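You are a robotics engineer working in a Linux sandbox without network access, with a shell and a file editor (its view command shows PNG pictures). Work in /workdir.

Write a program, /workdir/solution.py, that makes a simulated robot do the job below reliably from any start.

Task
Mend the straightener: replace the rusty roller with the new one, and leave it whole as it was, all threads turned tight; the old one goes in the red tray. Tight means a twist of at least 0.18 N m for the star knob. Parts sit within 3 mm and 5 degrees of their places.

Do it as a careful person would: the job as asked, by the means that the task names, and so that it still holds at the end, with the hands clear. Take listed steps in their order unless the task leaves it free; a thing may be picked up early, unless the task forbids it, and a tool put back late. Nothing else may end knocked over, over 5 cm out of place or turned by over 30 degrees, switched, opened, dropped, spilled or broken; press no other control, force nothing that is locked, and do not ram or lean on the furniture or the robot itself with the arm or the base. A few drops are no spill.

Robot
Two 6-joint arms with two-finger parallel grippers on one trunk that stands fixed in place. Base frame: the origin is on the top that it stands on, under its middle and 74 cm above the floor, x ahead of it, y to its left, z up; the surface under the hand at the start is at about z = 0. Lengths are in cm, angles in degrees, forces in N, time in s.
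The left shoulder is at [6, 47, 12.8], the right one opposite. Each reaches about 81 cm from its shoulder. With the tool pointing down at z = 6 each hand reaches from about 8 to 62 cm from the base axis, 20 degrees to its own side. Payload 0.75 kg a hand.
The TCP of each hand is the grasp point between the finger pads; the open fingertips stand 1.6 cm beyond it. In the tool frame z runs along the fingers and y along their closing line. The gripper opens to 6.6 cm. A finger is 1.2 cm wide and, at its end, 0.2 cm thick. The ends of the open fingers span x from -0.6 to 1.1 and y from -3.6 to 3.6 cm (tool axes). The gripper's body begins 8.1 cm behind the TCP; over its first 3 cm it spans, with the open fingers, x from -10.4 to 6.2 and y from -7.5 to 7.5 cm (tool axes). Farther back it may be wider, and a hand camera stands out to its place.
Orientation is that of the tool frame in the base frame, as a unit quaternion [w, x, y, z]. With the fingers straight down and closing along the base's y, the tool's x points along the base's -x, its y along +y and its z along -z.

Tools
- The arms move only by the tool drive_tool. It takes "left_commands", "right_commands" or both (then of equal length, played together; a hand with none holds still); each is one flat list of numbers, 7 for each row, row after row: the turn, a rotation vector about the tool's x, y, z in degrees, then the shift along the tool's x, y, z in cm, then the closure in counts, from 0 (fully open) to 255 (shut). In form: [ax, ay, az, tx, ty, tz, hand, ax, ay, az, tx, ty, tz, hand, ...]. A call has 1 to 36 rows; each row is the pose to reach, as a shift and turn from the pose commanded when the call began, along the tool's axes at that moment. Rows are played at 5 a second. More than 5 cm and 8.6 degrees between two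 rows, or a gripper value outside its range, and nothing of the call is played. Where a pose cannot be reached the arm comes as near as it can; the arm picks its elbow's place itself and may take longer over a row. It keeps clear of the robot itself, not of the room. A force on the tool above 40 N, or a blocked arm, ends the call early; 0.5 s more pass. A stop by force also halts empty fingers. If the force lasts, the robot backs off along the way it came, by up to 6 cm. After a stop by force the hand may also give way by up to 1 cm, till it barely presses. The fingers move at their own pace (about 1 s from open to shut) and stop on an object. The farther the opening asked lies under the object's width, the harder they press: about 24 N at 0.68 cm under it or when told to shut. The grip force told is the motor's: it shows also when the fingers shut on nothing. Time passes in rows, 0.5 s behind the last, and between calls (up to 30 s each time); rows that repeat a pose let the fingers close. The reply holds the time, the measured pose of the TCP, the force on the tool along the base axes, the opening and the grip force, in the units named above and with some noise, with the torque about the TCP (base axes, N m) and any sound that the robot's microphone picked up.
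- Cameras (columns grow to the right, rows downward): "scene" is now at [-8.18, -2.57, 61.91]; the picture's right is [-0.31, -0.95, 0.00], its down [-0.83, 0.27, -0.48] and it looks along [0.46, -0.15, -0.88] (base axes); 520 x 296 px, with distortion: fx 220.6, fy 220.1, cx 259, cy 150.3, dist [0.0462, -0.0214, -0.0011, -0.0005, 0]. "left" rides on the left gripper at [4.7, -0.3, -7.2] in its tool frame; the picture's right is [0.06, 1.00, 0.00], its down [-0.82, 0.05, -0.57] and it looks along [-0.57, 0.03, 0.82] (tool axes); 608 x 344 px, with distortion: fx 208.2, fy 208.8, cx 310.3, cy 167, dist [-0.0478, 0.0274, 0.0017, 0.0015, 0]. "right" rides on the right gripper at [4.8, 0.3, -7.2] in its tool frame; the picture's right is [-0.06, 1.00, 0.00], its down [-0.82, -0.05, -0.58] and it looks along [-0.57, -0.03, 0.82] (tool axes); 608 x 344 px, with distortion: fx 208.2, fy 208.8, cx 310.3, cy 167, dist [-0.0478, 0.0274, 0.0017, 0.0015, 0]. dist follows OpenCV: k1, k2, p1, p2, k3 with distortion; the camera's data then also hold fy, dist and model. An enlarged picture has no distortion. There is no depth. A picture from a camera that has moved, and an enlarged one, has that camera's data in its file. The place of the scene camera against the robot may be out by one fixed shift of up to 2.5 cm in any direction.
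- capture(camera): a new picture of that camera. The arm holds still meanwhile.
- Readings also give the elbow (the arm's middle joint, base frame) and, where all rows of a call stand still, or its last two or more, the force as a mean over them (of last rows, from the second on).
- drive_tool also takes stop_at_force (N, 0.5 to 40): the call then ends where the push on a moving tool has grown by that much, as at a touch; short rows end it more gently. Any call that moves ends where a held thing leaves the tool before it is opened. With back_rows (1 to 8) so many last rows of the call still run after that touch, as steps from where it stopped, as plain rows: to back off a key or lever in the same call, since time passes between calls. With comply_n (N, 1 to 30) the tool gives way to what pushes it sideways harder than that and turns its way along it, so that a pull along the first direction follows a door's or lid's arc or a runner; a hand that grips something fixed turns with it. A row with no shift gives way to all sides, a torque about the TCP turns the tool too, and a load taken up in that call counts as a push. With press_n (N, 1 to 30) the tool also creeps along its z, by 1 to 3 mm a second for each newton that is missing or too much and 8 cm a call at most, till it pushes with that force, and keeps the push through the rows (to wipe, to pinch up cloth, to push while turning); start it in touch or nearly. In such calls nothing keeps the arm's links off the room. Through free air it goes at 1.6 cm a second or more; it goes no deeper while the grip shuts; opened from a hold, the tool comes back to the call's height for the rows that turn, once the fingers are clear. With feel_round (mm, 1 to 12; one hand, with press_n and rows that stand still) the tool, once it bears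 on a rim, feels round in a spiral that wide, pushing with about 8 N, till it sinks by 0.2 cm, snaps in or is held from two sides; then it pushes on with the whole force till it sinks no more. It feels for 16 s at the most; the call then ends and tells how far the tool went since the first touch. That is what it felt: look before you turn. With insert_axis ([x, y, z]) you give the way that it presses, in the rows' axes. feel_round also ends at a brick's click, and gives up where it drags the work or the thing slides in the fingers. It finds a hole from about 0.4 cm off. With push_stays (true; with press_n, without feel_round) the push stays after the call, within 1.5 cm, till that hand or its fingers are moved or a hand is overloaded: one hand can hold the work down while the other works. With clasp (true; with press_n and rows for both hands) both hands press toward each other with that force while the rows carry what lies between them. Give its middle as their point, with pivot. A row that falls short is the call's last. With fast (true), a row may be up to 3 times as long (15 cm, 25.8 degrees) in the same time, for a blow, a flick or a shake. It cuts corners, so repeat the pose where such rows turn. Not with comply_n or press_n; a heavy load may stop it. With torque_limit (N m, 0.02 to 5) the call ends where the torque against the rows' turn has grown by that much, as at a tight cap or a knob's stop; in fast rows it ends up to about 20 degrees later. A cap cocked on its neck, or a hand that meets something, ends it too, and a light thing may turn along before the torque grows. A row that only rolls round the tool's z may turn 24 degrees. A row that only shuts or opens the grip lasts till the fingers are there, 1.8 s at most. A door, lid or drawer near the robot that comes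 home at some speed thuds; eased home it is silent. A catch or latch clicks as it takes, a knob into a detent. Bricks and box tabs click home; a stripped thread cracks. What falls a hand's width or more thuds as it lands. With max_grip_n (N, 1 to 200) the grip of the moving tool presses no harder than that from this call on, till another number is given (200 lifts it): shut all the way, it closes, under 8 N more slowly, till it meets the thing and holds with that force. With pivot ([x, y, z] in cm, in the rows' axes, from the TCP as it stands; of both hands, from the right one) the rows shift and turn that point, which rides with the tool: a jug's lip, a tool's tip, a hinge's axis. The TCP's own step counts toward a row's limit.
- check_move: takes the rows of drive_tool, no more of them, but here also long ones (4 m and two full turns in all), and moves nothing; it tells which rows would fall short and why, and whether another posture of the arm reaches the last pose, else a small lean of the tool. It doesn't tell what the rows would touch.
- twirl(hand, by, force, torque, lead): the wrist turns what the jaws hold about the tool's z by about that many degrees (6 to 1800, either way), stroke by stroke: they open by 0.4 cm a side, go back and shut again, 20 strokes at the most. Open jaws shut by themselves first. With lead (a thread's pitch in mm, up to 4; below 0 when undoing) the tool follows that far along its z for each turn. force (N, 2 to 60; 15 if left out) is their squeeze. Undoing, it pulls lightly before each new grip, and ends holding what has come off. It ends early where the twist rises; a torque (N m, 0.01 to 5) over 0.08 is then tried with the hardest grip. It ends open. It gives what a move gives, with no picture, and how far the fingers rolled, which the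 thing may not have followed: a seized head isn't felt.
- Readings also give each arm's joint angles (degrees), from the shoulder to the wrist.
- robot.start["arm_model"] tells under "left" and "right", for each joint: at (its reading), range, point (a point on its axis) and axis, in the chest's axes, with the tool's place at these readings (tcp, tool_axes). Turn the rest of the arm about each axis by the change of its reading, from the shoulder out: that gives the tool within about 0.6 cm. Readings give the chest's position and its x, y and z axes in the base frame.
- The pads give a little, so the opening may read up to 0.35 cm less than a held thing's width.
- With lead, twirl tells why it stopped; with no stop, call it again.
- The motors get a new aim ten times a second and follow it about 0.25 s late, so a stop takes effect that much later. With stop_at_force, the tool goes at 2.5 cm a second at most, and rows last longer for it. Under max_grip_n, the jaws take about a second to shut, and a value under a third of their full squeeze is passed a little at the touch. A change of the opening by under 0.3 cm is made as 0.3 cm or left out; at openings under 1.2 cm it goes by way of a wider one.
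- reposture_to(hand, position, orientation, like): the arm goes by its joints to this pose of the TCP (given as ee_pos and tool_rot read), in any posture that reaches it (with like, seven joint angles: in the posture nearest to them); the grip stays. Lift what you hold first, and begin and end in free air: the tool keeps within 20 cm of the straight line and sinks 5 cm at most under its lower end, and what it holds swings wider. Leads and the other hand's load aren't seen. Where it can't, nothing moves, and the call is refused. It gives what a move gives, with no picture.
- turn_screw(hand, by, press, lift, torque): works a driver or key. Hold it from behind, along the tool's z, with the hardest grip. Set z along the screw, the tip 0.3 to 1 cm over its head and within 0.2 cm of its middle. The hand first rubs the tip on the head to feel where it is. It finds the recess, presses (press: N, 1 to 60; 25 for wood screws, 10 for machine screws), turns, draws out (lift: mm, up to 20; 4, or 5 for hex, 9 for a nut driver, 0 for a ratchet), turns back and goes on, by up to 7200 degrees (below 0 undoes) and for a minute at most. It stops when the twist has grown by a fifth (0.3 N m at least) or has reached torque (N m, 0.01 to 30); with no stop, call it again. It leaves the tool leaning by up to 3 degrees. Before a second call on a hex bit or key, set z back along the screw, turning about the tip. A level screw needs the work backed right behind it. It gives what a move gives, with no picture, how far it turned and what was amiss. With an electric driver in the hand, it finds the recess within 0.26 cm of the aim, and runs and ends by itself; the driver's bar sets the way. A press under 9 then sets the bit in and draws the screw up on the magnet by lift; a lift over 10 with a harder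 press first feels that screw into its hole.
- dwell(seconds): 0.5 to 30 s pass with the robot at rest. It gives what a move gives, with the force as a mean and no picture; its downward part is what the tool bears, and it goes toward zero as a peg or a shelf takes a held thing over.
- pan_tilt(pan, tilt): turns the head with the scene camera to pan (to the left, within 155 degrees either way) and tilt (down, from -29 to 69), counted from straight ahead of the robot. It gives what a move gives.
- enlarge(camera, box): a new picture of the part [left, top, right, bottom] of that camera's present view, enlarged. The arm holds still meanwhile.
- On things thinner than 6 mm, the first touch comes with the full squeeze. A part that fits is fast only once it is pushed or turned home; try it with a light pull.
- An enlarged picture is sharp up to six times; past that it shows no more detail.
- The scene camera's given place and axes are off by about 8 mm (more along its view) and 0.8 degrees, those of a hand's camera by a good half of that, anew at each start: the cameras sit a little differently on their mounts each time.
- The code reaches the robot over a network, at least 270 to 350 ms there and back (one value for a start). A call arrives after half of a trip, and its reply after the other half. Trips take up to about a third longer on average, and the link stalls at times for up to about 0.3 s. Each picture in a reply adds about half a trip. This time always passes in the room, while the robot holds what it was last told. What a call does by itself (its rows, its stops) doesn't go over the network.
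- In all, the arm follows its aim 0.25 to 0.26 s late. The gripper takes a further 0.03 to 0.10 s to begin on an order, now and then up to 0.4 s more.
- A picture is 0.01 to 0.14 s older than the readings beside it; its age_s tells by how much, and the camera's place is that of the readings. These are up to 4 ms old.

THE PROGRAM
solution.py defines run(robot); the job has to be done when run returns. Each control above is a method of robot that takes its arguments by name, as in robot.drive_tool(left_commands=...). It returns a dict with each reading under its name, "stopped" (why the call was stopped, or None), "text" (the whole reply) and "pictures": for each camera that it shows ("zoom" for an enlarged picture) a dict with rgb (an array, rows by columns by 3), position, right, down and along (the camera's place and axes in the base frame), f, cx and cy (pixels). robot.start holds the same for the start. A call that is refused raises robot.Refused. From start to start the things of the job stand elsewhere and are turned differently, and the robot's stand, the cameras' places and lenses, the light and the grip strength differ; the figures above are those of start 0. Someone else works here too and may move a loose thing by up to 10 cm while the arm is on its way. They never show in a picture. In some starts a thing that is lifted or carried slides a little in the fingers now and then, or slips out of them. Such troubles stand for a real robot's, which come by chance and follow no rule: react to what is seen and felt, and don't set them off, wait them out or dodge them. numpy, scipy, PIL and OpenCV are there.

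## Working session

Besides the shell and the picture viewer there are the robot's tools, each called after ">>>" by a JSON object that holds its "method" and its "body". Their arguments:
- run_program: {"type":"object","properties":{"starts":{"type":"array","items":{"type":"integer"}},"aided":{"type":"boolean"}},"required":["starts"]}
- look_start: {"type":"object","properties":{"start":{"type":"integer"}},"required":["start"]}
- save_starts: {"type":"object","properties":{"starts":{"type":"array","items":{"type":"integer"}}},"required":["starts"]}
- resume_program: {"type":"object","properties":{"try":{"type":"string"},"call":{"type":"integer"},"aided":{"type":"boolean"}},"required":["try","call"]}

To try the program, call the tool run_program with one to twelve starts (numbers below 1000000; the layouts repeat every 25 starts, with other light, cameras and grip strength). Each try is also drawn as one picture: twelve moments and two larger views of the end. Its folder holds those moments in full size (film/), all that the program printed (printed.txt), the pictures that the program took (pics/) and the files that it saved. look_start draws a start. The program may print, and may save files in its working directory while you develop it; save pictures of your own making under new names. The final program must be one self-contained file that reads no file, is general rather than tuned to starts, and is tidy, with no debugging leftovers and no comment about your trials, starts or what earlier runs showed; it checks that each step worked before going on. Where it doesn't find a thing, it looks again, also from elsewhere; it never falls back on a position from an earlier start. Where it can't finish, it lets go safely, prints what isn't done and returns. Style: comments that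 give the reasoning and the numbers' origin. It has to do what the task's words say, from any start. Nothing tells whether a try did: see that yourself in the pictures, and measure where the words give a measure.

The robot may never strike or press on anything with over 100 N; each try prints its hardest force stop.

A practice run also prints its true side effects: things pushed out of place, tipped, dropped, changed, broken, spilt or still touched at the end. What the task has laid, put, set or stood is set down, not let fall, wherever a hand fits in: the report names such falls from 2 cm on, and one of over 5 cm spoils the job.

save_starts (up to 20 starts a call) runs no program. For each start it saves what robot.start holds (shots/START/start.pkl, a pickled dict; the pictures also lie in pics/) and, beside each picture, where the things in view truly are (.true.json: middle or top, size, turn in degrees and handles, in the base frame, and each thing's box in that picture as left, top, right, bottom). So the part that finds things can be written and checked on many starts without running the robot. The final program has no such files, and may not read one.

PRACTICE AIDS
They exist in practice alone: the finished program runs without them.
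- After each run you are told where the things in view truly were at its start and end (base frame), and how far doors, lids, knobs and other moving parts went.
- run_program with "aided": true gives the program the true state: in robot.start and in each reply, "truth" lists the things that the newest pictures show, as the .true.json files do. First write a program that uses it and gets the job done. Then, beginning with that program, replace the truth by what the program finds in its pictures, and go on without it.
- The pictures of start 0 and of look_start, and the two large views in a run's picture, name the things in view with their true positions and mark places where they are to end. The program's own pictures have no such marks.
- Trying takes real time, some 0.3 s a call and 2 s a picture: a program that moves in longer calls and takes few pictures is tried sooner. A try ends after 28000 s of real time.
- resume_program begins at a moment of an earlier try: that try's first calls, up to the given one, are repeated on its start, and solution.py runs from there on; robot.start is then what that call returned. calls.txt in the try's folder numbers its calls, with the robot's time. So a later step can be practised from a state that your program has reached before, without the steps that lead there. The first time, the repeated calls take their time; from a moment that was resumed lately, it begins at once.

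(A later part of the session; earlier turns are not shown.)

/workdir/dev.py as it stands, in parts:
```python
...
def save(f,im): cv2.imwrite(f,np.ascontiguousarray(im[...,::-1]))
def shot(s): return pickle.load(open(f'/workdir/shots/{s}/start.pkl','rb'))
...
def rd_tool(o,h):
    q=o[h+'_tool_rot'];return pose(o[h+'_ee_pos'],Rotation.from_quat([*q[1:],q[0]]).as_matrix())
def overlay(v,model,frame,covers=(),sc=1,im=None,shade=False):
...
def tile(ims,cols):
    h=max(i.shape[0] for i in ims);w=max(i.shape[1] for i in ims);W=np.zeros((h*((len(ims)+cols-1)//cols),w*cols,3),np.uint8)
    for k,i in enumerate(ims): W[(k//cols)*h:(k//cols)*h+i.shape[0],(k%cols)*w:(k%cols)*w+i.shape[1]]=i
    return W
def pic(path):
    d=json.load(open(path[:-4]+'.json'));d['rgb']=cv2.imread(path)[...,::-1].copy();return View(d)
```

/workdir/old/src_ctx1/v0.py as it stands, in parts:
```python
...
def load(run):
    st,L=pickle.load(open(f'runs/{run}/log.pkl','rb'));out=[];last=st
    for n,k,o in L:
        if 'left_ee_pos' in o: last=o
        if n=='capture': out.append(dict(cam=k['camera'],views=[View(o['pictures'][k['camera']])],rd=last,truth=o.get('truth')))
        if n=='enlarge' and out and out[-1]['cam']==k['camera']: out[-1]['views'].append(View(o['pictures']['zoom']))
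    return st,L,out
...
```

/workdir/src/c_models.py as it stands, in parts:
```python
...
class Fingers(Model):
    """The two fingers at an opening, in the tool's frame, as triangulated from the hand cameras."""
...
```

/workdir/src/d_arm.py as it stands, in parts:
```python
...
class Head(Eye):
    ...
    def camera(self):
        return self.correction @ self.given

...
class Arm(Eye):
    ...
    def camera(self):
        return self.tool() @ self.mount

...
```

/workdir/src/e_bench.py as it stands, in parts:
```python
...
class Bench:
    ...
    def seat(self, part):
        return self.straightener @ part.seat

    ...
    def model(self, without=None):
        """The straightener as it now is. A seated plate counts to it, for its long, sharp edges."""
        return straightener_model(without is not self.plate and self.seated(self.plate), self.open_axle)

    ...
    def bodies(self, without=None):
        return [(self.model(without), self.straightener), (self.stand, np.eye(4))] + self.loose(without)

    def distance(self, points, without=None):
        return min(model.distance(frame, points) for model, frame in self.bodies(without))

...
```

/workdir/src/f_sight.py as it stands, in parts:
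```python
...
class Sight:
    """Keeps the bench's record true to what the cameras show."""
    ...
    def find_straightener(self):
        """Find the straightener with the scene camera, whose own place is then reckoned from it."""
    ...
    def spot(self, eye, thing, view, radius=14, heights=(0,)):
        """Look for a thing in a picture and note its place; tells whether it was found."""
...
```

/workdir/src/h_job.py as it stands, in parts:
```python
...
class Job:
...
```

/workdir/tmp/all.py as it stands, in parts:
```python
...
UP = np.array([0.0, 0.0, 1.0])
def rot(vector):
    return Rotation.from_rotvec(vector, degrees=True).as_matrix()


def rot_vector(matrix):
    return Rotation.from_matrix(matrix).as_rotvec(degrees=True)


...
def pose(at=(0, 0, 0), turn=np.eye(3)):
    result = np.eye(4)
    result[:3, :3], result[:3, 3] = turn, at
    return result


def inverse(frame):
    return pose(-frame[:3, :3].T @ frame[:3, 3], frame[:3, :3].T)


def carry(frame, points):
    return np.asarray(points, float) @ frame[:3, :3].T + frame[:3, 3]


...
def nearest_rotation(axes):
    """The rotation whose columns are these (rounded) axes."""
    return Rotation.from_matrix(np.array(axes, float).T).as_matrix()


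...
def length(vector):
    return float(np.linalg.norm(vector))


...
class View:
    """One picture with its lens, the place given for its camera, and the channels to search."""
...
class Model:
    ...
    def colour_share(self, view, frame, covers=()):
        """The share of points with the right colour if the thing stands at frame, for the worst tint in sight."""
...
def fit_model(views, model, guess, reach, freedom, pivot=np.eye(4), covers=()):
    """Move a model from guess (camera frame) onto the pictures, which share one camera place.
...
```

>>> {"method": "run_program", "body": {"starts": [104,105,106,107,108,109,110,111]}}

```text
start 104: the program ran to its end; ended at 628 s after 335 calls; force stops 20, the hardest at 69 N; side effects: none; picture: runs/019_start104/film.png
truly, at the start (base frame, cm): roller middle [12.1, -2.8, 3.4], turned -90.0 degrees; new roller middle [2.5, -22.4, 1.0], turned 139.0 degrees; roller middle [12.1, -17.2, 3.4], turned -90.0 degrees; bridge plate middle [14.1, -10.0, 6.8], turned -90.0 degrees; star knob middle [15.9, 2.5, 7.1], turned -90.0 degrees; star knob middle [15.9, -22.5, 7.1], turned -90.0 degrees; rusty roller middle [12.1, -10.0, 3.4], turned -90.0 degrees; red tray top [15.0, 21.0, 0.4], turned -90.0 degrees; red tray middle [15.0, 21.0, 1.8], turned -90.0 degrees; leaflet middle [43.1, -3.2, 13.3], turned -90.0 degrees
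truly, at the end (base frame, cm): roller middle [12.1, -2.8, 3.4], turned -90.0 degrees; roller middle [15.9, -6.4, 3.4], turned -90.0 degrees; new roller middle [2.5, -22.4, 1.0], turned 139.0 degrees; roller middle [15.9, -13.6, 3.4], turned -90.0 degrees; brass collar middle [15.9, -13.6, 4.9], turned -90.0 degrees; roller middle [12.1, -17.2, 3.4], turned -90.0 degrees; bridge plate middle [14.1, -10.0, 6.7], turned -90.0 degrees; star knob middle [23.5, 4.2, 1.1], turned -32.0 degrees; star knob middle [15.9, -22.5, 7.2], turned 144.0 degrees; rusty roller middle [12.1, -10.0, 3.4], turned -90.0 degrees; red tray top [15.0, 21.0, 0.4], turned -90.0 degrees; red tray middle [15.0, 21.0, 1.8], turned -90.0 degrees
Trying again: the fingers missed the second star knob.
Trying again: the fingers missed the first star knob.
Trying again: the fingers missed the first star knob.
Trying again: the fingers missed the first star knob.
Trying again: the fingers missed the first star knob.
Trying again: the hand met something.
Trying again: the fingers missed the first star knob.
Trying again: the fingers missed the first star knob.
Trying again: the fingers missed the first star knob.
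Trying again: the fingers missed the first star knob.
Trying again: the fingers missed the first star knob.
Stopped: the first star knob did not get to its place. Not done: take off the first knob; take off the bridge plate; find the rusty roller; take off its collar; put the rusty roller in the red tray; put on the new roller; put back the collar; put back the bridge plate; screw on the first knob; screw on the second knob; see that the rusty roller is still in the tray.

start 105: the program ran to its end; ended at 28 s after 23 calls; force stops 0; side effects: none; picture: runs/019_start105/film.png
truly, at the start (base frame, cm): roller middle [12.1, -2.8, 3.4], turned -90.0 degrees; roller middle [15.9, -6.4, 3.4], turned -90.0 degrees; new roller middle [8.4, -34.4, 1.0], turned 116.0 degrees; roller middle [15.9, -13.6, 3.4], turned -90.0 degrees; roller middle [12.1, -17.2, 3.4], turned -90.0 degrees; bridge plate middle [14.1, -10.0, 6.8], turned -90.0 degrees; star knob middle [15.9, 2.5, 7.1], turned -90.0 degrees; star knob middle [15.9, -22.5, 7.1], turned -90.0 degrees; rusty roller middle [12.1, -10.0, 3.4], turned -90.0 degrees; red tray top [15.0, 21.0, 0.4], turned -90.0 degrees; red tray middle [15.0, 21.0, 1.8], turned -90.0 degrees
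truly, at the end (base frame, cm): roller middle [15.9, -6.4, 3.4], turned -90.0 degrees; bridge plate middle [14.1, -10.0, 6.8], turned -90.0 degrees; star knob middle [15.9, 2.5, 7.1], turned -90.0 degrees; star knob middle [15.9, -22.5, 7.1], turned -90.0 degrees; red tray middle [15.0, 21.0, 1.8], turned -90.0 degrees
Stopped: the new roller is not to be found. Not done: find the things; take off the second knob; take off the first knob; take off the bridge plate; find the rusty roller; take off its collar; put the rusty roller in the red tray; put on the new roller; put back the collar; put back the bridge plate; screw on the first knob; screw on the second knob; see that the rusty roller is still in the tray.

start 106: the program ran to its end; ended at 954 s after 448 calls; force stops 1, the hardest at 40 N; side effects: none; picture: runs/019_start106/film.png
truly, at the start (base frame, cm): roller middle [12.1, -2.8, 3.4], turned -90.0 degrees; new roller middle [22.4, -11.8, 1.0], turned -37.0 degrees; roller middle [12.1, -17.2, 3.4], turned -90.0 degrees; bridge plate middle [14.1, -10.0, 6.8], turned -90.0 degrees; star knob middle [15.9, 2.5, 7.1], turned -90.0 degrees; star knob middle [15.9, -22.5, 7.1], turned -90.0 degrees; rusty roller middle [12.1, -10.0, 3.4], turned -90.0 degrees; red tray top [15.0, 21.0, 0.4], turned -90.0 degrees; leaflet middle [42.1, -13.7, 13.3], turned -74.0 degrees; red tray middle [15.0, 21.0, 1.8], turned -90.0 degrees
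truly, at the end (base frame, cm): roller middle [12.1, -2.8, 3.4], turned -90.0 degrees; new roller middle [12.1, -10.0, 3.4], turned 50.0 degrees; roller middle [12.1, -17.2, 3.4], turned -90.0 degrees; bridge plate middle [14.2, -10.0, 6.8], turned -90.0 degrees; star knob middle [15.9, 2.5, 7.1], turned -24.0 degrees; star knob middle [15.9, -22.5, 7.1], turned -63.0 degrees; rusty roller middle [14.3, 20.9, 1.4], turned -2.0 degrees; red tray top [15.0, 21.4, 0.4], turned -90.0 degrees; leaflet middle [42.2, -13.6, 13.3], turned -74.0 degrees; red tray middle [15.0, 21.4, 1.8], turned -90.0 degrees
Trying again: the bridge plate slipped out of the fingers.
The straightener is mended, and the rusty roller lies in the red tray.

start 107: the program ran to its end; ended at 937 s after 478 calls; force stops 0; side effects: none; picture: runs/019_start107/film.png
truly, at the start (base frame, cm): roller middle [12.1, -2.8, 3.4], turned -90.0 degrees; new roller middle [3.1, -25.6, 1.0], turned -74.0 degrees; roller middle [12.1, -17.2, 3.4], turned -90.0 degrees; bridge plate middle [14.1, -10.0, 6.8], turned -90.0 degrees; star knob middle [15.9, 2.5, 7.1], turned -90.0 degrees; star knob middle [15.9, -22.5, 7.1], turned -90.0 degrees; rusty roller middle [12.1, -10.0, 3.4], turned -90.0 degrees; red tray top [15.0, 21.0, 0.4], turned -90.0 degrees; red tray middle [15.0, 21.0, 1.8], turned -90.0 degrees
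truly, at the end (base frame, cm): roller middle [12.1, -2.8, 3.4], turned -90.0 degrees; roller middle [15.9, -6.4, 3.4], turned -90.0 degrees; new roller middle [12.1, -10.0, 3.4], turned -134.0 degrees; roller middle [12.1, -17.2, 3.4], turned -90.0 degrees; bridge plate middle [14.1, -10.0, 6.8], turned -90.0 degrees; star knob middle [15.9, 2.5, 7.1], turned -16.0 degrees; star knob middle [15.9, -22.5, 7.1], turned 64.0 degrees; rusty roller middle [15.4, 21.2, 1.4], turned 0.0 degrees; red tray top [15.0, 20.9, 0.4], turned -90.0 degrees; red tray middle [15.0, 20.9, 1.8], turned -90.0 degrees
The straightener is mended, and the rusty roller lies in the red tray.

start 108: the program ran to its end; ended at 866 s after 441 calls; force stops 0; side effects: none; picture: runs/019_start108/film.png
truly, at the start (base frame, cm): roller middle [12.1, -2.8, 3.4], turned -90.0 degrees; new roller middle [2.4, -16.1, 1.0], turned -17.0 degrees; roller middle [12.1, -17.2, 3.4], turned -90.0 degrees; bridge plate middle [14.1, -10.0, 6.8], turned -90.0 degrees; star knob middle [15.9, 2.5, 7.1], turned -90.0 degrees; star knob middle [15.9, -22.5, 7.1], turned -90.0 degrees; rusty roller middle [12.1, -10.0, 3.4], turned -90.0 degrees; red tray top [15.0, 21.0, 0.4], turned -90.0 degrees; leaflet middle [41.2, -20.1, 13.3], turned -78.0 degrees
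truly, at the end (base frame, cm): roller middle [12.1, -2.8, 3.4], turned -90.0 degrees; brass collar middle [12.1, -2.8, 4.9], turned -90.0 degrees; new roller middle [12.1, -10.0, 3.4], turned -2.0 degrees; roller middle [12.1, -17.2, 3.4], turned -90.0 degrees; bridge plate middle [14.1, -9.9, 6.8], turned -90.0 degrees; star knob middle [15.9, 2.5, 7.1], turned -30.0 degrees; star knob middle [15.9, -22.5, 7.1], turned 47.0 degrees; rusty roller middle [15.3, 21.6, 1.4], turned 1.0 degrees; red tray top [15.0, 21.0, 0.4], turned -90.0 degrees; leaflet middle [41.2, -20.1, 13.3], turned -78.0 degrees; red tray middle [15.0, 21.0, 1.8], turned -90.0 degrees
The straightener is mended, and the rusty roller lies in the red tray.

start 109: the program ran to its end; ended at 919 s after 477 calls; force stops 0; side effects: none; picture: runs/019_start109/film.png
truly, at the start (base frame, cm): roller middle [12.1, -2.8, 3.4], turned -90.0 degrees; roller middle [15.9, -6.4, 3.4], turned -90.0 degrees; new roller middle [0.7, -18.7, 1.0], turned -19.0 degrees; roller middle [15.9, -13.6, 3.4], turned -90.0 degrees; roller middle [12.1, -17.2, 3.4], turned -90.0 degrees; bridge plate middle [14.1, -10.0, 6.8], turned -90.0 degrees; star knob middle [15.9, 2.5, 7.1], turned -90.0 degrees; star knob middle [15.9, -22.5, 7.1], turned -90.0 degrees; rusty roller middle [12.1, -10.0, 3.4], turned -90.0 degrees; red tray top [15.0, 21.0, 0.4], turned -90.0 degrees; leaflet middle [38.8, -6.1, 13.3], turned -84.0 degrees
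truly, at the end (base frame, cm): roller middle [12.1, -2.8, 3.4], turned -90.0 degrees; brass collar middle [12.1, -2.8, 4.9], turned -90.0 degrees; roller middle [15.9, -6.4, 3.4], turned -90.0 degrees; new roller middle [12.1, -10.0, 3.4], turned -36.0 degrees; roller middle [12.1, -17.2, 3.4], turned -90.0 degrees; bridge plate middle [14.1, -10.0, 6.8], turned -90.0 degrees; star knob middle [15.9, 2.5, 7.1], turned -8.0 degrees; star knob middle [15.9, -22.5, 7.1], turned 35.0 degrees; rusty roller middle [15.6, 21.7, 1.4], turned 2.0 degrees; red tray top [15.0, 20.6, 0.4], turned -90.0 degrees; red tray middle [15.0, 20.6, 1.8], turned -90.0 degrees; leaflet middle [38.8, -6.1, 13.3], turned -84.0 degrees
The straightener is mended, and the rusty roller lies in the red tray.

start 110: the program ran to its end; ended at 881 s after 466 calls; force stops 0; side effects: none; picture: runs/019_start110/film.png
truly, at the start (base frame, cm): roller middle [12.1, -2.8, 3.4], turned -90.0 degrees; new roller middle [12.1, -32.1, 1.0], turned -19.0 degrees; roller middle [12.1, -17.2, 3.4], turned -90.0 degrees; bridge plate middle [14.1, -10.0, 6.8], turned -90.0 degrees; star knob middle [15.9, 2.5, 7.1], turned -90.0 degrees; star knob middle [15.9, -22.5, 7.1], turned -90.0 degrees; rusty roller middle [12.1, -10.0, 3.4], turned -90.0 degrees; red tray top [15.0, 21.0, 0.4], turned -90.0 degrees; leaflet middle [41.0, -7.5, 13.3], turned -103.0 degrees; red tray middle [15.0, 21.0, 1.8], turned -90.0 degrees
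truly, at the end (base frame, cm): roller middle [12.1, -2.8, 3.4], turned -90.0 degrees; new roller middle [12.1, -10.0, 3.4], turned -36.0 degrees; roller middle [12.1, -17.2, 3.4], turned -90.0 degrees; bridge plate middle [14.1, -10.0, 6.8], turned -90.0 degrees; star knob middle [15.9, 2.5, 7.1], turned -160.0 degrees; star knob middle [15.9, -22.5, 7.1], turned -33.0 degrees; rusty roller middle [15.3, 20.7, 1.4], turned 1.0 degrees; red tray top [15.0, 20.9, 0.4], turned -90.0 degrees; red tray middle [15.0, 20.9, 1.8], turned -90.0 degrees; leaflet middle [41.0, -7.5, 13.3], turned -103.0 degrees
The straightener is mended, and the rusty roller lies in the red tray.

start 111: the program ran to its end; ended at 887 s after 465 calls; force stops 0; side effects: none; picture: runs/019_start111/film.png
truly, at the start (base frame, cm): roller middle [12.1, -2.8, 3.4], turned -90.0 degrees; new roller middle [24.7, -27.8, 1.0], turned -41.0 degrees; roller middle [12.1, -17.2, 3.4], turned -90.0 degrees; bridge plate middle [14.1, -10.0, 6.8], turned -90.0 degrees; star knob middle [15.9, 2.5, 7.1], turned -90.0 degrees; star knob middle [15.9, -22.5, 7.1], turned -90.0 degrees; rusty roller middle [12.1, -10.0, 3.4], turned -90.0 degrees; red tray top [15.0, 21.0, 0.4], turned -90.0 degrees; leaflet middle [40.7, -14.2, 13.3], turned -85.0 degrees; red tray middle [15.0, 21.0, 1.8], turned -90.0 degrees
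truly, at the end (base frame, cm): roller middle [12.1, -2.8, 3.4], turned -90.0 degrees; roller middle [15.9, -6.4, 3.4], turned -90.0 degrees; new roller middle [12.1, -10.0, 3.4], turned -85.0 degrees; roller middle [12.1, -17.2, 3.4], turned -90.0 degrees; bridge plate middle [14.2, -10.0, 6.8], turned -90.0 degrees; star knob middle [15.9, 2.5, 7.1], turned -18.0 degrees; star knob middle [15.9, -22.5, 7.1], turned -5.0 degrees; rusty roller middle [14.9, 21.8, 1.4], turned -1.0 degrees; red tray top [15.0, 21.0, 0.4], turned -90.0 degrees; leaflet middle [40.7, -14.2, 13.3], turned -85.0 degrees; red tray middle [15.0, 21.0, 1.8], turned -90.0 degrees
Trying again: the collar slipped out of the fingers.
The straightener is mended, and the rusty roller lies in the red tray.
```

```bash
cd /workdir && ls runs/019_start104 && ls runs/019_start104/pics | head -20 && cut -c1-260 runs/019_start104/calls.txt | sed -n 1,60p
```

```text
calls.txt
film
film.png
pics
printed.txt
solution.py
000_left.json
000_left.png
000_right.json
000_right.png
000_scene.json
000_scene.png
002_scene.json
002_scene.png
003_zoom.json
003_zoom.png
004_zoom.json
004_zoom.png
005_right.json
005_right.png
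006_zoom.json
006_zoom.png
009_right.json
009_right.png
011_zoom.json
011_zoom.png
1 1.4 s pan_tilt
2 1.7 s capture
3 3.9 s enlarge
4 5.6 s enlarge
5 6.2 s capture
6 6.7 s enlarge
7 11.5 s drive_tool
8 11.9 s capture
9 12.4 s enlarge
10 12.9 s capture
11 16.8 s drive_tool
12 17.1 s capture
13 17.8 s enlarge
14 21.4 s drive_tool
15 22.4 s drive_tool
16 23.4 s drive_tool
17 24.5 s drive_tool
18 25.7 s drive_tool
19 26.7 s drive_tool
20 27.8 s drive_tool
21 28.8 s drive_tool
22 29.8 s drive_tool
23 30.9 s drive_tool
24 31.9 s drive_tool
25 33.5 s drive_tool
26 36.2 s drive_tool
27 37.5 s drive_tool
28 39.4 s drive_tool
29 41.1 s drive_tool
30 42.5 s drive_tool
31 44.0 s drive_tool
32 45.0 s drive_tool
33 46.3 s drive_tool
34 48.6 s drive_tool
35 48.9 s capture
36 49.5 s enlarge
37 50.1 s capture
38 50.7 s enlarge
39 61.7 s drive_tool
40 71.0 s drive_tool
41 71.4 s capture
42 74.7 s drive_tool
43 75.0 s capture
44 75.6 s enlarge
45 78.8 s drive_tool
46 79.8 s drive_tool
47 80.8 s drive_tool
48 81.9 s drive_tool
49 82.9 s drive_tool
50 84.0 s drive_tool
51 85.0 s drive_tool
52 86.2 s drive_tool
53 87.4 s drive_tool
54 89.6 s drive_tool
55 90.8 s drive_tool
56 91.8 s drive_tool
57 93.2 s drive_tool
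58 96.8 s drive_tool
59 98.9 s drive_tool
60 102.6 s drive_tool
```

View /workdir/runs/019_start104/film.png

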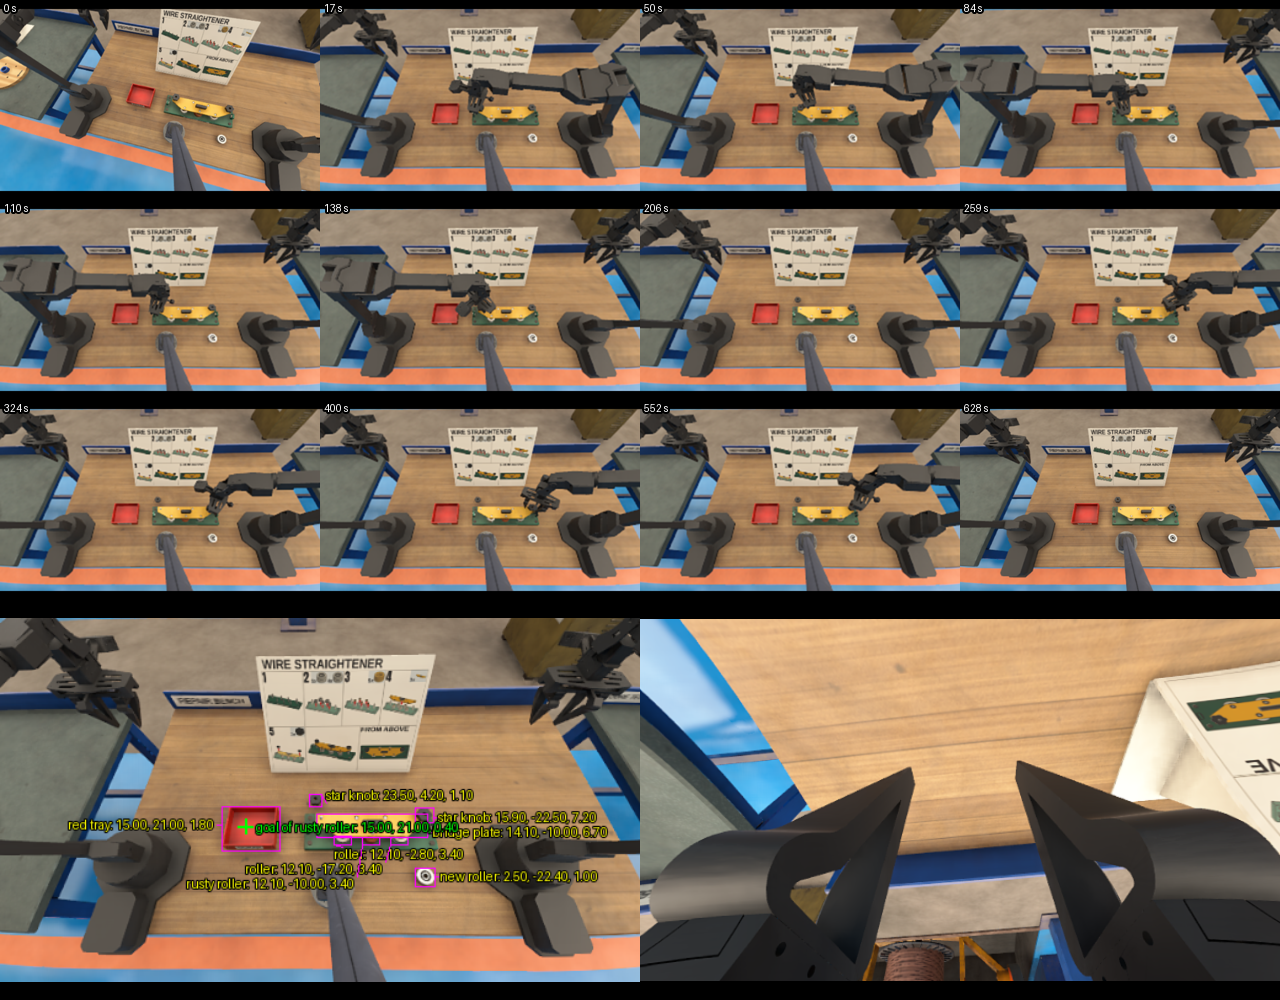

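```bash
cd /workdir && export OMP_NUM_THREADS=1 OPENBLAS_NUM_THREADS=1 && cat > tmp/k1.py <<'E'
exec(open('/workdir/dev.py').read())
d='runs/019_start104/pics/'
wide,zoom=pic(d+'005_right.png'),pic(d+'006_zoom.png')
print(json.load(open(d+'005_right.json')))
nom=pose((4.8,.3,-7.2),nearest_rotation([[-0.06,1,0],[-0.82,-0.05,-0.58],[-0.57,-0.03,0.82]]))
m=Fingers(6.59);fr=[.5]*6
r=fit_model([wide],m,inverse(nom),9,fr);f=fit_model([wide,zoom],m,r.frame,1.5,fr)
for x in(r,f): M=inverse(x.frame);print(x.count,x.share,M[:3,3],rot_vector(M[:3,:3]@nom[:3,:3].T))
save('tmp/o.png',tile([overlay(wide,m,inverse(nom)),overlay(wide,m,f.frame),overlay(zoom,m,f.frame),pic(d+'013_zoom.png').rgb],2))
E
python3 tmp/k1.py
```

```text
{'position': [25.66, -36.66, 40.87], 'right': [0.0572, 0.9984, -0.0083], 'down': [0.8252, -0.0426, 0.5632], 'along': [0.5619, -0.0391, -0.8263], 'f': 208.2, 'cx': 310.3, 'cy': 167.0, 'fy': 208.8, 'dist': [-0.0478, 0.0274, 0.0017, 0.0015, 0], 'model': 'radial', 'age_s': 0.07}
106 0.8833333333333333 [ 5.71  0.46 -7.89] [-0.04 -0.05  0.23]
186 0.8532110091743119 [ 5.72  0.48 -7.91] [ 0.07 -0.03  0.31]Traceback (most recent call last):
  File "/workdir/tmp/k1.py", line 9, in <module>
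    save('tmp/o.png',tile([overlay(wide,m,inverse(nom)),overlay(wide,m,f.frame),overlay(zoom,m,f.frame),pic(d+'013_zoom.png').rgb],2))
                                                                                                        ~~~^^^^^^^^^^^^^^^^^^
  File "<string>", line 40, in pic
FileNotFoundError: [Errno 2] No such file or directory: 'runs/019_start104/pics/013_zoom.json'
```

View /workdir/tmp/o.png

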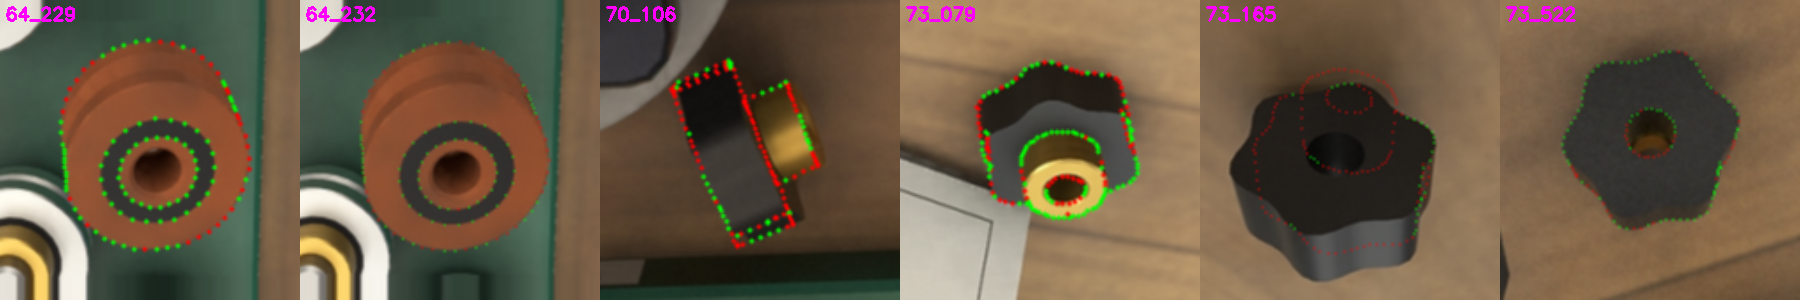

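```bash
cd /workdir && export OMP_NUM_THREADS=1 OPENBLAS_NUM_THREADS=1 && ls runs/019_start104/pics/*.png | head -32 | xargs -n1 basename | tr '\n' ' '; cat > tmp/k1.py <<'E'
exec(open('/workdir/dev.py').read())
d='runs/019_start104/pics/'
wide,zoom=pic(d+'005_right.png'),pic(d+'006_zoom.png')
nom=pose((4.8,.3,-7.2),nearest_rotation([[-0.06,1,0],[-0.82,-0.05,-0.58],[-0.57,-0.03,0.82]]))
m=Fingers(6.59);fr=[.5]*6
r=fit_model([wide],m,inverse(nom),9,fr);f=fit_model([wide,zoom],m,r.frame,1.5,fr)
fs=sorted(glob.glob(d+'*.png'))[7:14];print(fs)
save('tmp/o.png',tile([overlay(wide,m,f.frame),overlay(zoom,m,f.frame)]+[cv2.resize(pic(x).rgb,(608,344)) for x in fs],3))
E
python3 tmp/k1.py
```

```text
000_left.png 000_right.png 000_scene.png 002_scene.png 003_zoom.png 004_zoom.png 005_right.png 006_zoom.png 009_right.png 011_zoom.png 012_right.png 014_right.png 016_zoom.png 043_right.png 044_zoom.png 045_left.png 047_zoom.png 052_left.png 054_left.png 055_zoom.png 118_zoom.png 127_left.png 128_zoom.png 133_right.png 134_zoom.png 151_right.png 152_zoom.png 155_right.png 156_zoom.png 172_right.png 173_zoom.png 175_right.png ['runs/019_start104/pics/006_zoom.png', 'runs/019_start104/pics/009_right.png', 'runs/019_start104/pics/011_zoom.png', 'runs/019_start104/pics/012_right.png', 'runs/019_start104/pics/014_right.png', 'runs/019_start104/pics/016_zoom.png', 'runs/019_start104/pics/043_right.png']
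```

View /workdir/tmp/o.png

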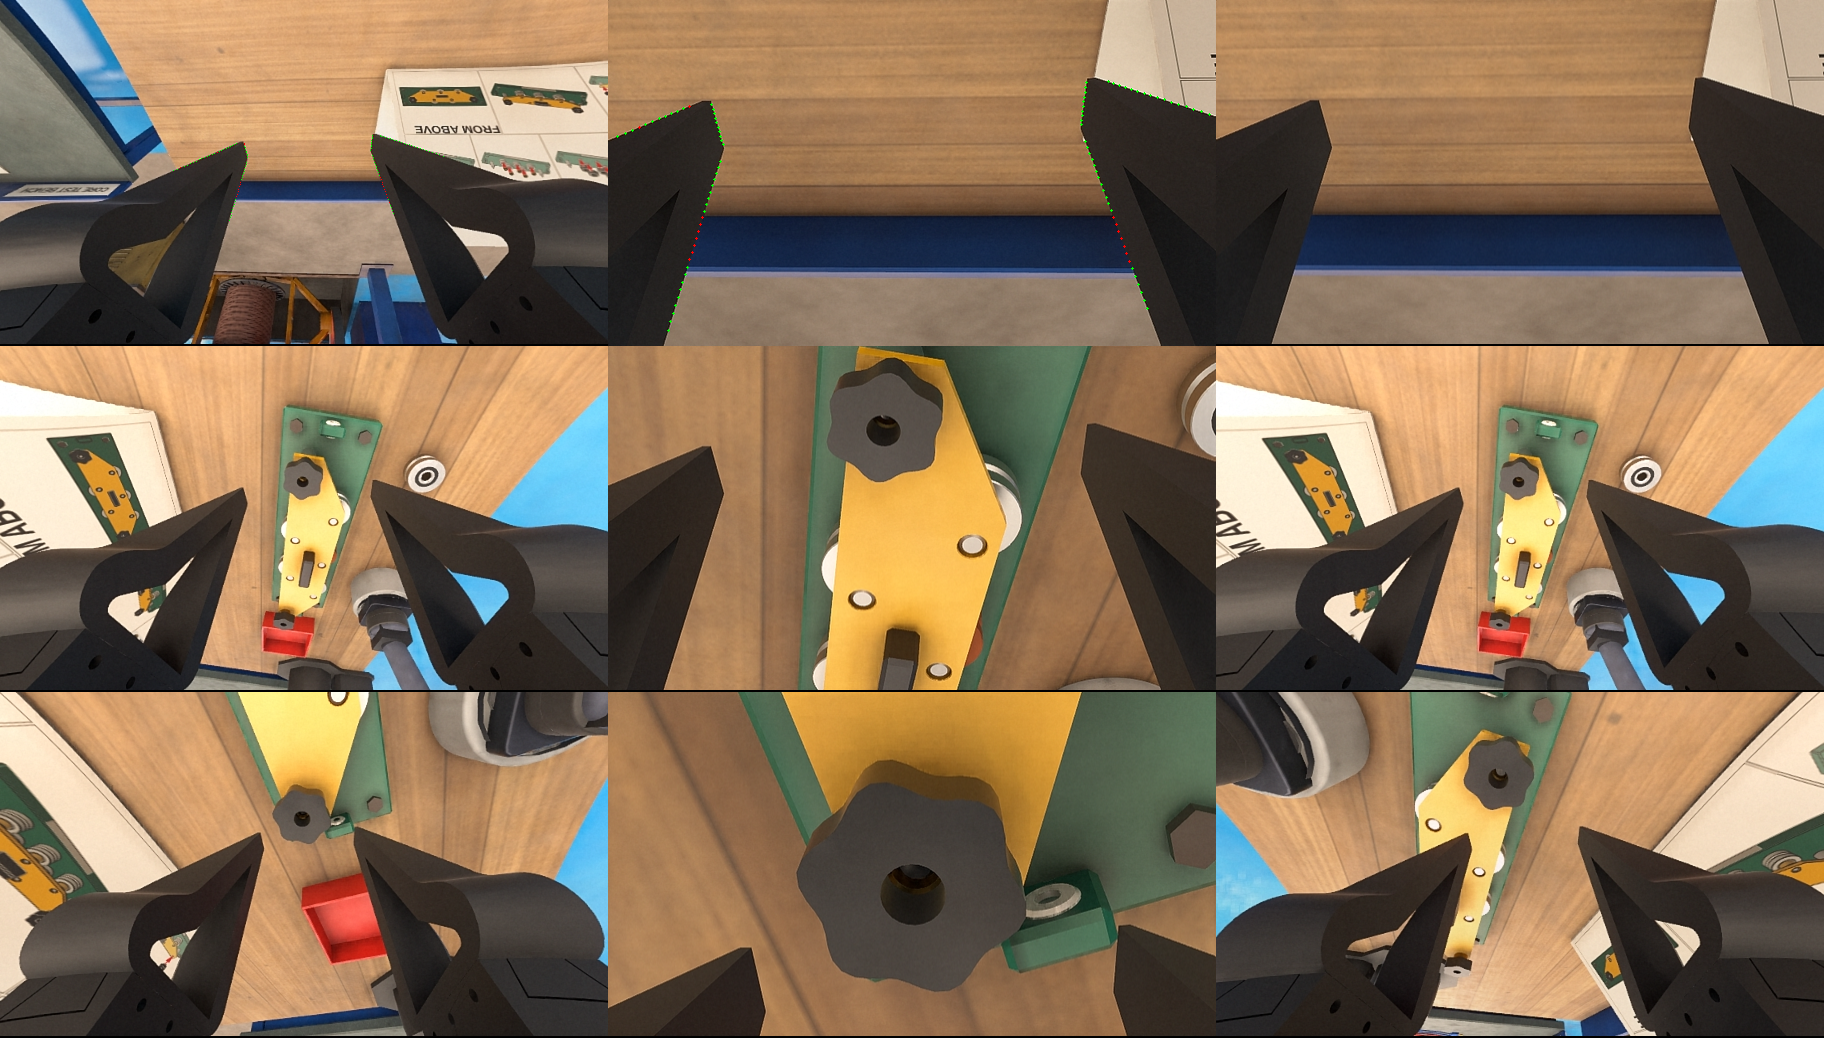

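>>> {"method": "save_starts", "body": {"starts": [104,105]}}

```text
shots/104: start.pkl, pics/000_scene.true.json, pics/000_right.true.json, pics/000_left.true.json
shots/105: start.pkl, pics/000_scene.true.json, pics/000_right.true.json, pics/000_left.true.json
```

```bash
cd /workdir && export OMP_NUM_THREADS=1 OPENBLAS_NUM_THREADS=1 && cat > tmp/k1.py <<'E'
exec(open('/workdir/dev.py').read())
d='runs/019_start104/pics/'
s=shot(104);giv=inverse(rd_tool(s,'right'))@View(s['pictures']['right']).given
print(giv[:3,3],s['right_grip_width'])
for a,b in(('005_right','006_zoom'),('009_right','011_zoom')):
  wide,zoom=pic(d+a+'.png'),pic(d+b+'.png')
  for w in (6.57,6.59,6.61):
    m=Fingers(w);fr=[.5]*6
    r=fit_model([wide],m,inverse(giv),9,fr);f=fit_model([wide,zoom],m,r.frame,1.5,fr)
    for x in(r,f): M=inverse(x.frame);print(a,w,x.count,round(x.share,2),M[:3,3],rot_vector(M[:3,:3]@giv[:3,:3].T))
E
python3 tmp/k1.py; ls runs/019_start105/pics/*.png | xargs -n1 basename | tr '\n' ' '
```

```text
[ 4.53  0.23 -6.83] 6.6
005_right 6.57 71 0.59 [ 5.33  0.2  -7.04] [-0.08 -0.07  0.05]
005_right 6.57 119 0.57 [ 5.33  0.19 -7.08] [-0.12  0.03  0.06]
005_right 6.59 74 0.62 [ 5.35  0.2  -7.08] [-0.06 -0.06  0.02]
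005_right 6.59 116 0.56 [ 5.35  0.18 -7.11] [-0.12  0.03  0.04]
005_right 6.61 74 0.62 [ 5.37  0.2  -7.1 ] [-0.05 -0.08 -0.02]
005_right 6.61 119 0.57 [ 5.37  0.17 -7.13] [-0.15  0.02 -0.03]
009_right 6.57 80 0.67 [ 5.56  0.31 -7.43] [ 0.09 -0.13 -0.31]
009_right 6.57 206 0.94 [ 5.71  0.47 -7.88] [-0.11 -0.01  0.26]
009_right 6.59 80 0.67 [ 5.56  0.31 -7.44] [ 0.11 -0.11 -0.33]
009_right 6.59 201 0.92 [ 5.72  0.48 -7.9 ] [-0.08 -0.02  0.3 ]
009_right 6.61 79 0.66 [ 5.37  0.19 -7.09] [-0.05 -0.11 -0.08]
009_right 6.61 133 0.64 [ 5.37  0.16 -7.12] [-0.17  0.   -0.14]
000_left.png 000_right.png 000_scene.png 002_scene.png 003_zoom.png 004_zoom.png 007_scene.png 008_zoom.png 009_zoom.png 010_zoom.png 012_scene.png 013_zoom.png 014_zoom.png 015_zoom.png 016_zoom.png 019_scene.png 020_zoom.png 022_scene.png 023_zoom.png 
```

```bash
cd /workdir && export OMP_NUM_THREADS=1 OPENBLAS_NUM_THREADS=1 && cat > tmp/k2.py <<'E'
exec(open('/workdir/dev.py').read())
out=[]
for f in sorted(glob.glob('runs/0*_start*/log.pkl')):
    if int(f.split('/')[1][:3])<10: continue
    try: start,log=pickle.load(open(f,'rb'))
    except Exception as e: continue
    for side in('left','right'):
        if side not in start.get('pictures',{}): continue
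        ks=[k for k,(n,kw,o) in enumerate(log[:-1]) if n=='capture' and kw['camera']==side and log[k+1][0]=='enlarge']
        if not ks: continue
        k=ks[0];w=log[k][2]
        giv=inverse(rd_tool(start,side))@View(start['pictures'][side]).given
        out.append((f.split('/')[1],side,giv,w[side+'_grip_width'] if side+'_grip_width' in w else start[side+'_grip_width'],w['pictures'][side],log[k+1][2]['pictures']['zoom']))
pickle.dump(out,open('tmp/cal.pkl','wb'));print(len(out))
rows=[]
for name,side,giv,w,a,b in out:
    a,b=View(a),View(b);m=Fingers(w);fr=[.5]*6
    r=fit_model([a],m,inverse(giv),9,fr);f=fit_model([a,b],m,r.frame,1.5,fr);M=inverse(f.frame)
    rows.append([*(M[:3,3]-giv[:3,3]),*rot_vector(M[:3,:3]@giv[:3,:3].T),f.share,*(M[:3,3]),*giv[:3,3]])
    if f.share<.8: print(name,side,w,np.array(rows[-1]))
rows=np.array(rows);print(rows.mean(0),rows.std(0),rows.min(0),rows.max(0),sep='\n')
E
python3 tmp/k2.py
```

```text
89
010_start4 left 6.6 [ 0.08  0.25  0.32 -0.59 -0.04 -0.29  0.77  4.85 -0.06 -6.73  4.77 -0.31 -7.06]
013_start37 right 6.6 [ 0.76  0.03 -0.52 -0.28 -0.15 -0.05  0.57  5.49  0.36 -7.57  4.73  0.32 -7.05]
013_start41 left 6.59 [ 0.17 -0.38 -0.46 -0.18 -0.96 -0.28  0.72  4.93 -0.69 -7.55  4.76 -0.32 -7.1 ]
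013_start48 left 6.6 [ 0.2  -0.75 -0.26 -0.3  -0.13 -0.28  0.8   4.99 -1.03 -7.33  4.79 -0.28 -7.08]
014_start59 left 6.59 [-0.51 -0.37  0.74 -0.59  0.1  -0.51  0.8   4.28 -0.66 -6.35  4.79 -0.29 -7.09]
015_start66 left 6.6 [ 0.73 -0.51  0.11 -0.31 -0.18  0.24  0.7   5.42 -0.76 -6.98  4.69 -0.26 -7.09]
[ 0.11 -0.03 -0.1  -0.08 -0.13  0.02  0.87  4.86 -0.04 -7.16  4.75 -0.01 -7.07]
[0.37 0.29 0.49 0.32 0.24 0.31 0.06 0.36 0.46 0.49 0.04 0.29 0.02]
[-0.82 -0.75 -1.28 -0.75 -0.96 -0.66  0.57  3.89 -1.03 -8.37  4.65 -0.35 -7.13]
[ 1.12  0.63  0.91  0.48  0.61  0.9   0.98  5.82  0.93 -6.16  4.83  0.4  -7.  ]
```

```bash
cd /workdir && export OMP_NUM_THREADS=1 OPENBLAS_NUM_THREADS=1 && cat > tmp/k3.py <<'E'
exec(open('/workdir/dev.py').read())
d='runs/019_start105/pics/'
save('tmp/o2.png',tile([cv2.resize(pic(d+x+'.png').rgb,(780,444)) for x in('002_scene','012_scene','000_right','013_zoom')],2))
E
python3 tmp/k3.py
```

```text
(no output)
```

View /workdir/tmp/o2.png

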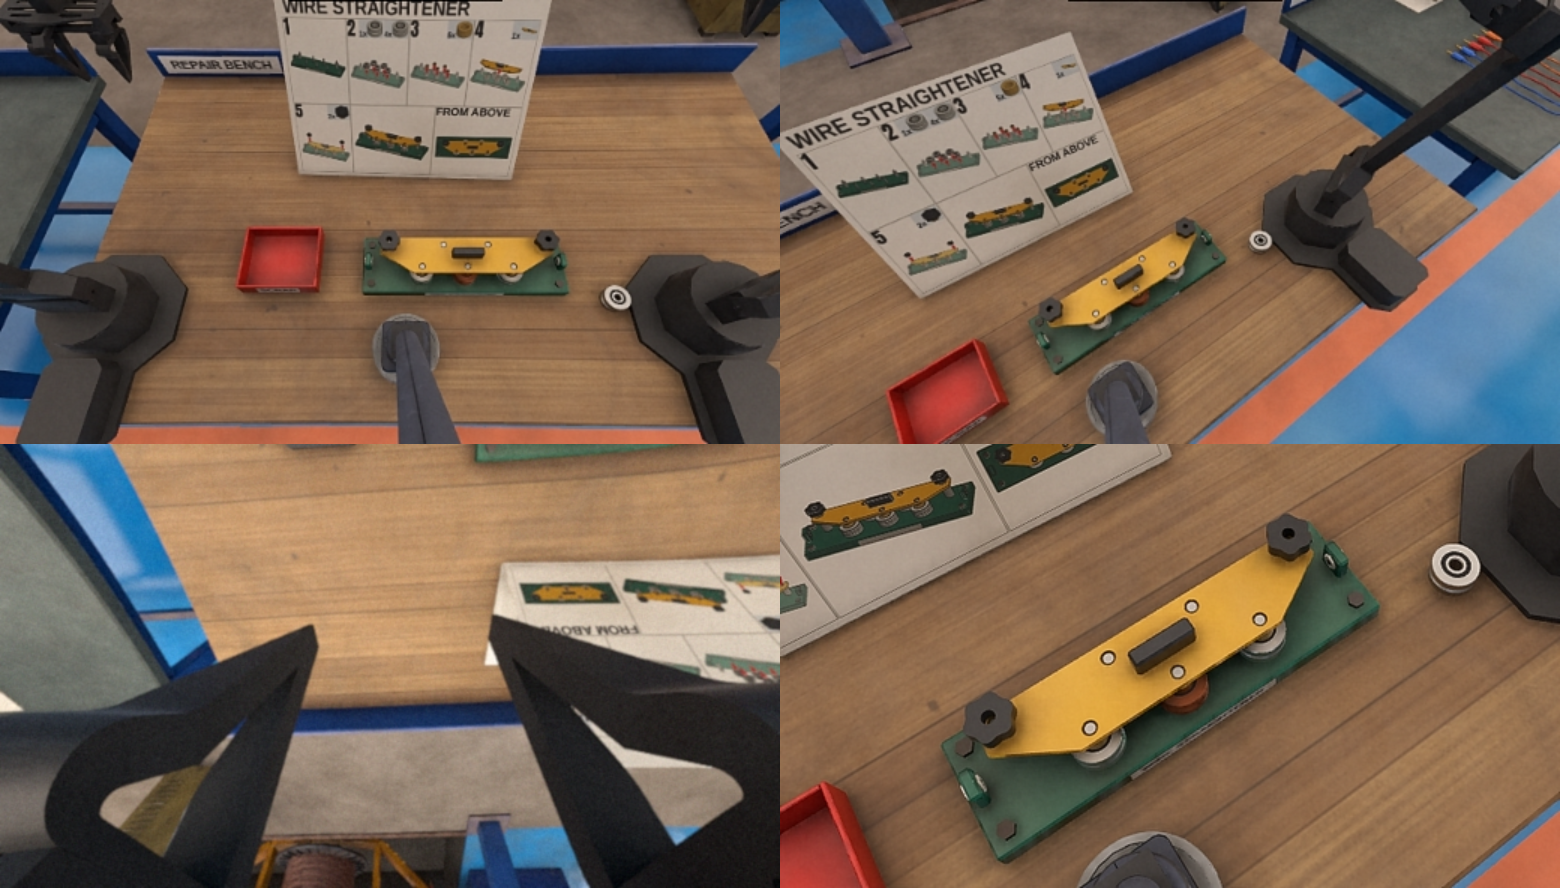

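```bash
cd /workdir && export OMP_NUM_THREADS=1 OPENBLAS_NUM_THREADS=1 && cat > tmp/k4.py <<'E'
exec(open('/workdir/dev.py').read())
d='runs/019_start105/pics/'
class R:
    Refused=KeyError
    start=shot(105)
    def pan_tilt(s,**k): return {}
    def capture(s,**k): return {'pictures':{'scene':P('002_scene')}}
    def enlarge(s,**k): return {'pictures':{'zoom':P(Z.pop(0))}}
def P(n):
    x=json.load(open(d+n+'.json'));x['rgb']=cv2.imread(d+n+'.png')[...,::-1].copy();return x
Z=['003_zoom','004_zoom','008_zoom','009_zoom']
job=Job(R());s=job.sight;b=job.bench
v=s.find_straightener();print(b.straightener[:3,3])
for p in (b.plate,*b.knobs): p.place=b.seat(p)
rec=Sight.recognises
def r(self,eye,thing,view,fit,covers):
    T=eye.camera()@fit.frame;body=np.vstack([thing.model.tints[0].points - 0.3 * UP, 0.8 * thing.outline + 0.5 * UP])
    print(thing.name,T[:3,3],fit.count,round(fit.share,2),thing.model.colour_share(view,fit.frame,covers),[round(m.distance(f,carry(T,body)),2) for m,f in b.bodies(thing)])
    return rec(self,eye,thing,view,fit,covers)
Sight.recognises=r
for t in(b.leaflet,b.tray,b.spare): print(s.spot(s.head,t,v))
E
python3 tmp/k4.py
```

```text
[ 13.38 -12.67   0.  ]
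leaflet [41.8  -3.42 -0.02] 40 0.93 0.9090909090909091 [np.float64(13.65), np.float64(26.09), np.float64(15.08), np.float64(15.52)]
True
red tray [14.73 18.46 -0.02] 56 0.35 1.0 [np.float64(8.91), np.float64(11.77), np.float64(12.42), np.float64(35.66), np.float64(11.29)]
True
new roller [  7.56 -37.17  -0.04] 154 0.84 1.0 [np.float64(5.95), np.float64(-0.46), np.float64(19.49), np.float64(47.63), np.float64(10.71), np.float64(34.36)]
new roller [ 32.09 -21.87   0.  ] 31 0.21 1.0 [np.float64(12.18), np.float64(23.93), np.float64(-1.2), np.float64(32.05), np.float64(13.45), np.float64(23.98)]
new roller [33.8  15.86  0.  ] 33 0.27 1.0 [np.float64(13.69), np.float64(29.66), np.float64(-1.42), np.float64(12.01), np.float64(40.77), np.float64(20.65)]
False
```

```bash
cd /workdir && export OMP_NUM_THREADS=1 OPENBLAS_NUM_THREADS=1 && cat > tmp/k5.py <<'E'
exec(open('/workdir/dev.py').read())
import time
out=pickle.load(open('tmp/cal.pkl','rb'));rng=np.random.default_rng(0)
def old(m,a,b,g):
    fr=[.5]*6;r=fit_model([a],m,g,9,fr);return fit_model([a,b],m,r.frame,1.5,fr)
def multi(shifts,fr,reach=9):
    def f(m,a,b,g):
        r=max((fit_model([a],m,pose(s)@g,reach,fr) for s in shifts),key=lambda f:f.count)
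        return fit_model([a,b],m,r.frame,1.5,fr)
    return f
def multi2(shifts,fr,reach=9):
    def f(m,a,b,g):
        return max((fit_model([a,b],m,fit_model([a],m,pose(s)@g,reach,fr).frame,1.5,fr) for s in shifts),key=lambda f:f.count)
    return f
line=[(0,0,z) for z in(0,-.6,.6,-1.2,1.2)]
V={'old':old,'loose':multi([(0,0,0)],[.5]*3+[1]*3),'line':multi(line,[.5]*6),'line loose':multi(line,[.5]*3+[1]*3),'line2':multi2(line,[.5]*3+[1]*3)}
res={k:[] for k in V};tm={k:0 for k in V};sh=[]
for name,side,giv,w,a,b in out:
    a,b=View(a),View(b);m=Fingers(w)
    ref=V['line2'](m,a,b,inverse(giv));T=inverse(ref.frame);sh.append(ref.share)
    o=old(m,a,b,inverse(giv))
    if length(inverse(o.frame)[:3,3]-T[:3,3])>.1 or ref.share<.8: print(name,side,round(o.share,2),round(ref.share,2),T[:3,3]-giv[:3,3],inverse(o.frame)[:3,3]-T[:3,3])
    for _ in range(3):
        e=rng.normal(size=3)*(.7,.55,.9);e*=min(1,2.2/length(e));g=inverse(pose(T[:3,3]+e,rot(rng.normal(size=3)*.4)@T[:3,:3]))
        for k,f in V.items():
            t=time.time();x=f(m,a,b,g);tm[k]+=time.time()-t;res[k].append((length(inverse(x.frame)[:3,3]-T[:3,3]),x.share,length(e)))
for k,r in res.items():
    r=np.array(r);bad=r[:,0]>.15;print(k,len(r),'bad',bad.sum(),'t',round(tm[k]/len(r),2),'bad shares',np.sort(r[bad,1])[::-1][:8],'err',r[bad][np.argsort(-r[bad,1])][:8,0],'good low',np.sort(r[~bad,1])[:6])
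E
timeout 560 python3 tmp/k5.py
```

```text
010_start4 left 0.77 0.79 [0.08 0.25 0.32] [-0.  0. -0.]
013_start37 right 0.57 0.94 [ 0.9   0.24 -0.89] [-0.14 -0.2   0.37]
013_start41 left 0.72 0.73 [ 0.17 -0.39 -0.46] [-0.    0.01 -0.  ]
015_start66 left 0.7 0.72 [ 0.73 -0.5   0.11] [ 0. -0. -0.]
old 267 bad 86 t 0.06 bad shares [0.66 0.65 0.64 0.63 0.61 0.6  0.59 0.58] err [1.15 0.42 1.38 0.37 0.73 0.32 0.64 0.44] good low [0.69 0.73 0.77 0.78 0.78 0.79]
loose 267 bad 47 t 0.06 bad shares [0.62 0.59 0.52 0.52 0.43 0.39 0.39 0.39] err [0.42 0.73 1.06 0.48 2.44 1.18 0.94 0.74] good low [0.7  0.71 0.72 0.79 0.79 0.79]
line 267 bad 46 t 0.18 bad shares [0.64 0.61 0.57 0.53 0.53 0.45 0.44 0.42] err [1.01 0.73 0.94 1.14 0.45 1.4  1.71 1.33] good low [0.69 0.73 0.75 0.77 0.77 0.77]
line loose 267 bad 26 t 0.18 bad shares [0.62 0.59 0.52 0.46 0.4  0.38 0.36 0.36] err [0.42 0.73 0.48 0.97 1.43 1.24 2.57 1.63] good low [0.64 0.71 0.71 0.71 0.77 0.78]
line2 267 bad 26 t 0.31 bad shares [0.64 0.64 0.57 0.46 0.4  0.39 0.38 0.37] err [0.32 0.56 0.28 0.97 1.43 0.94 1.24 2.03] good low [0.64 0.72 0.73 0.73 0.78 0.79]
```

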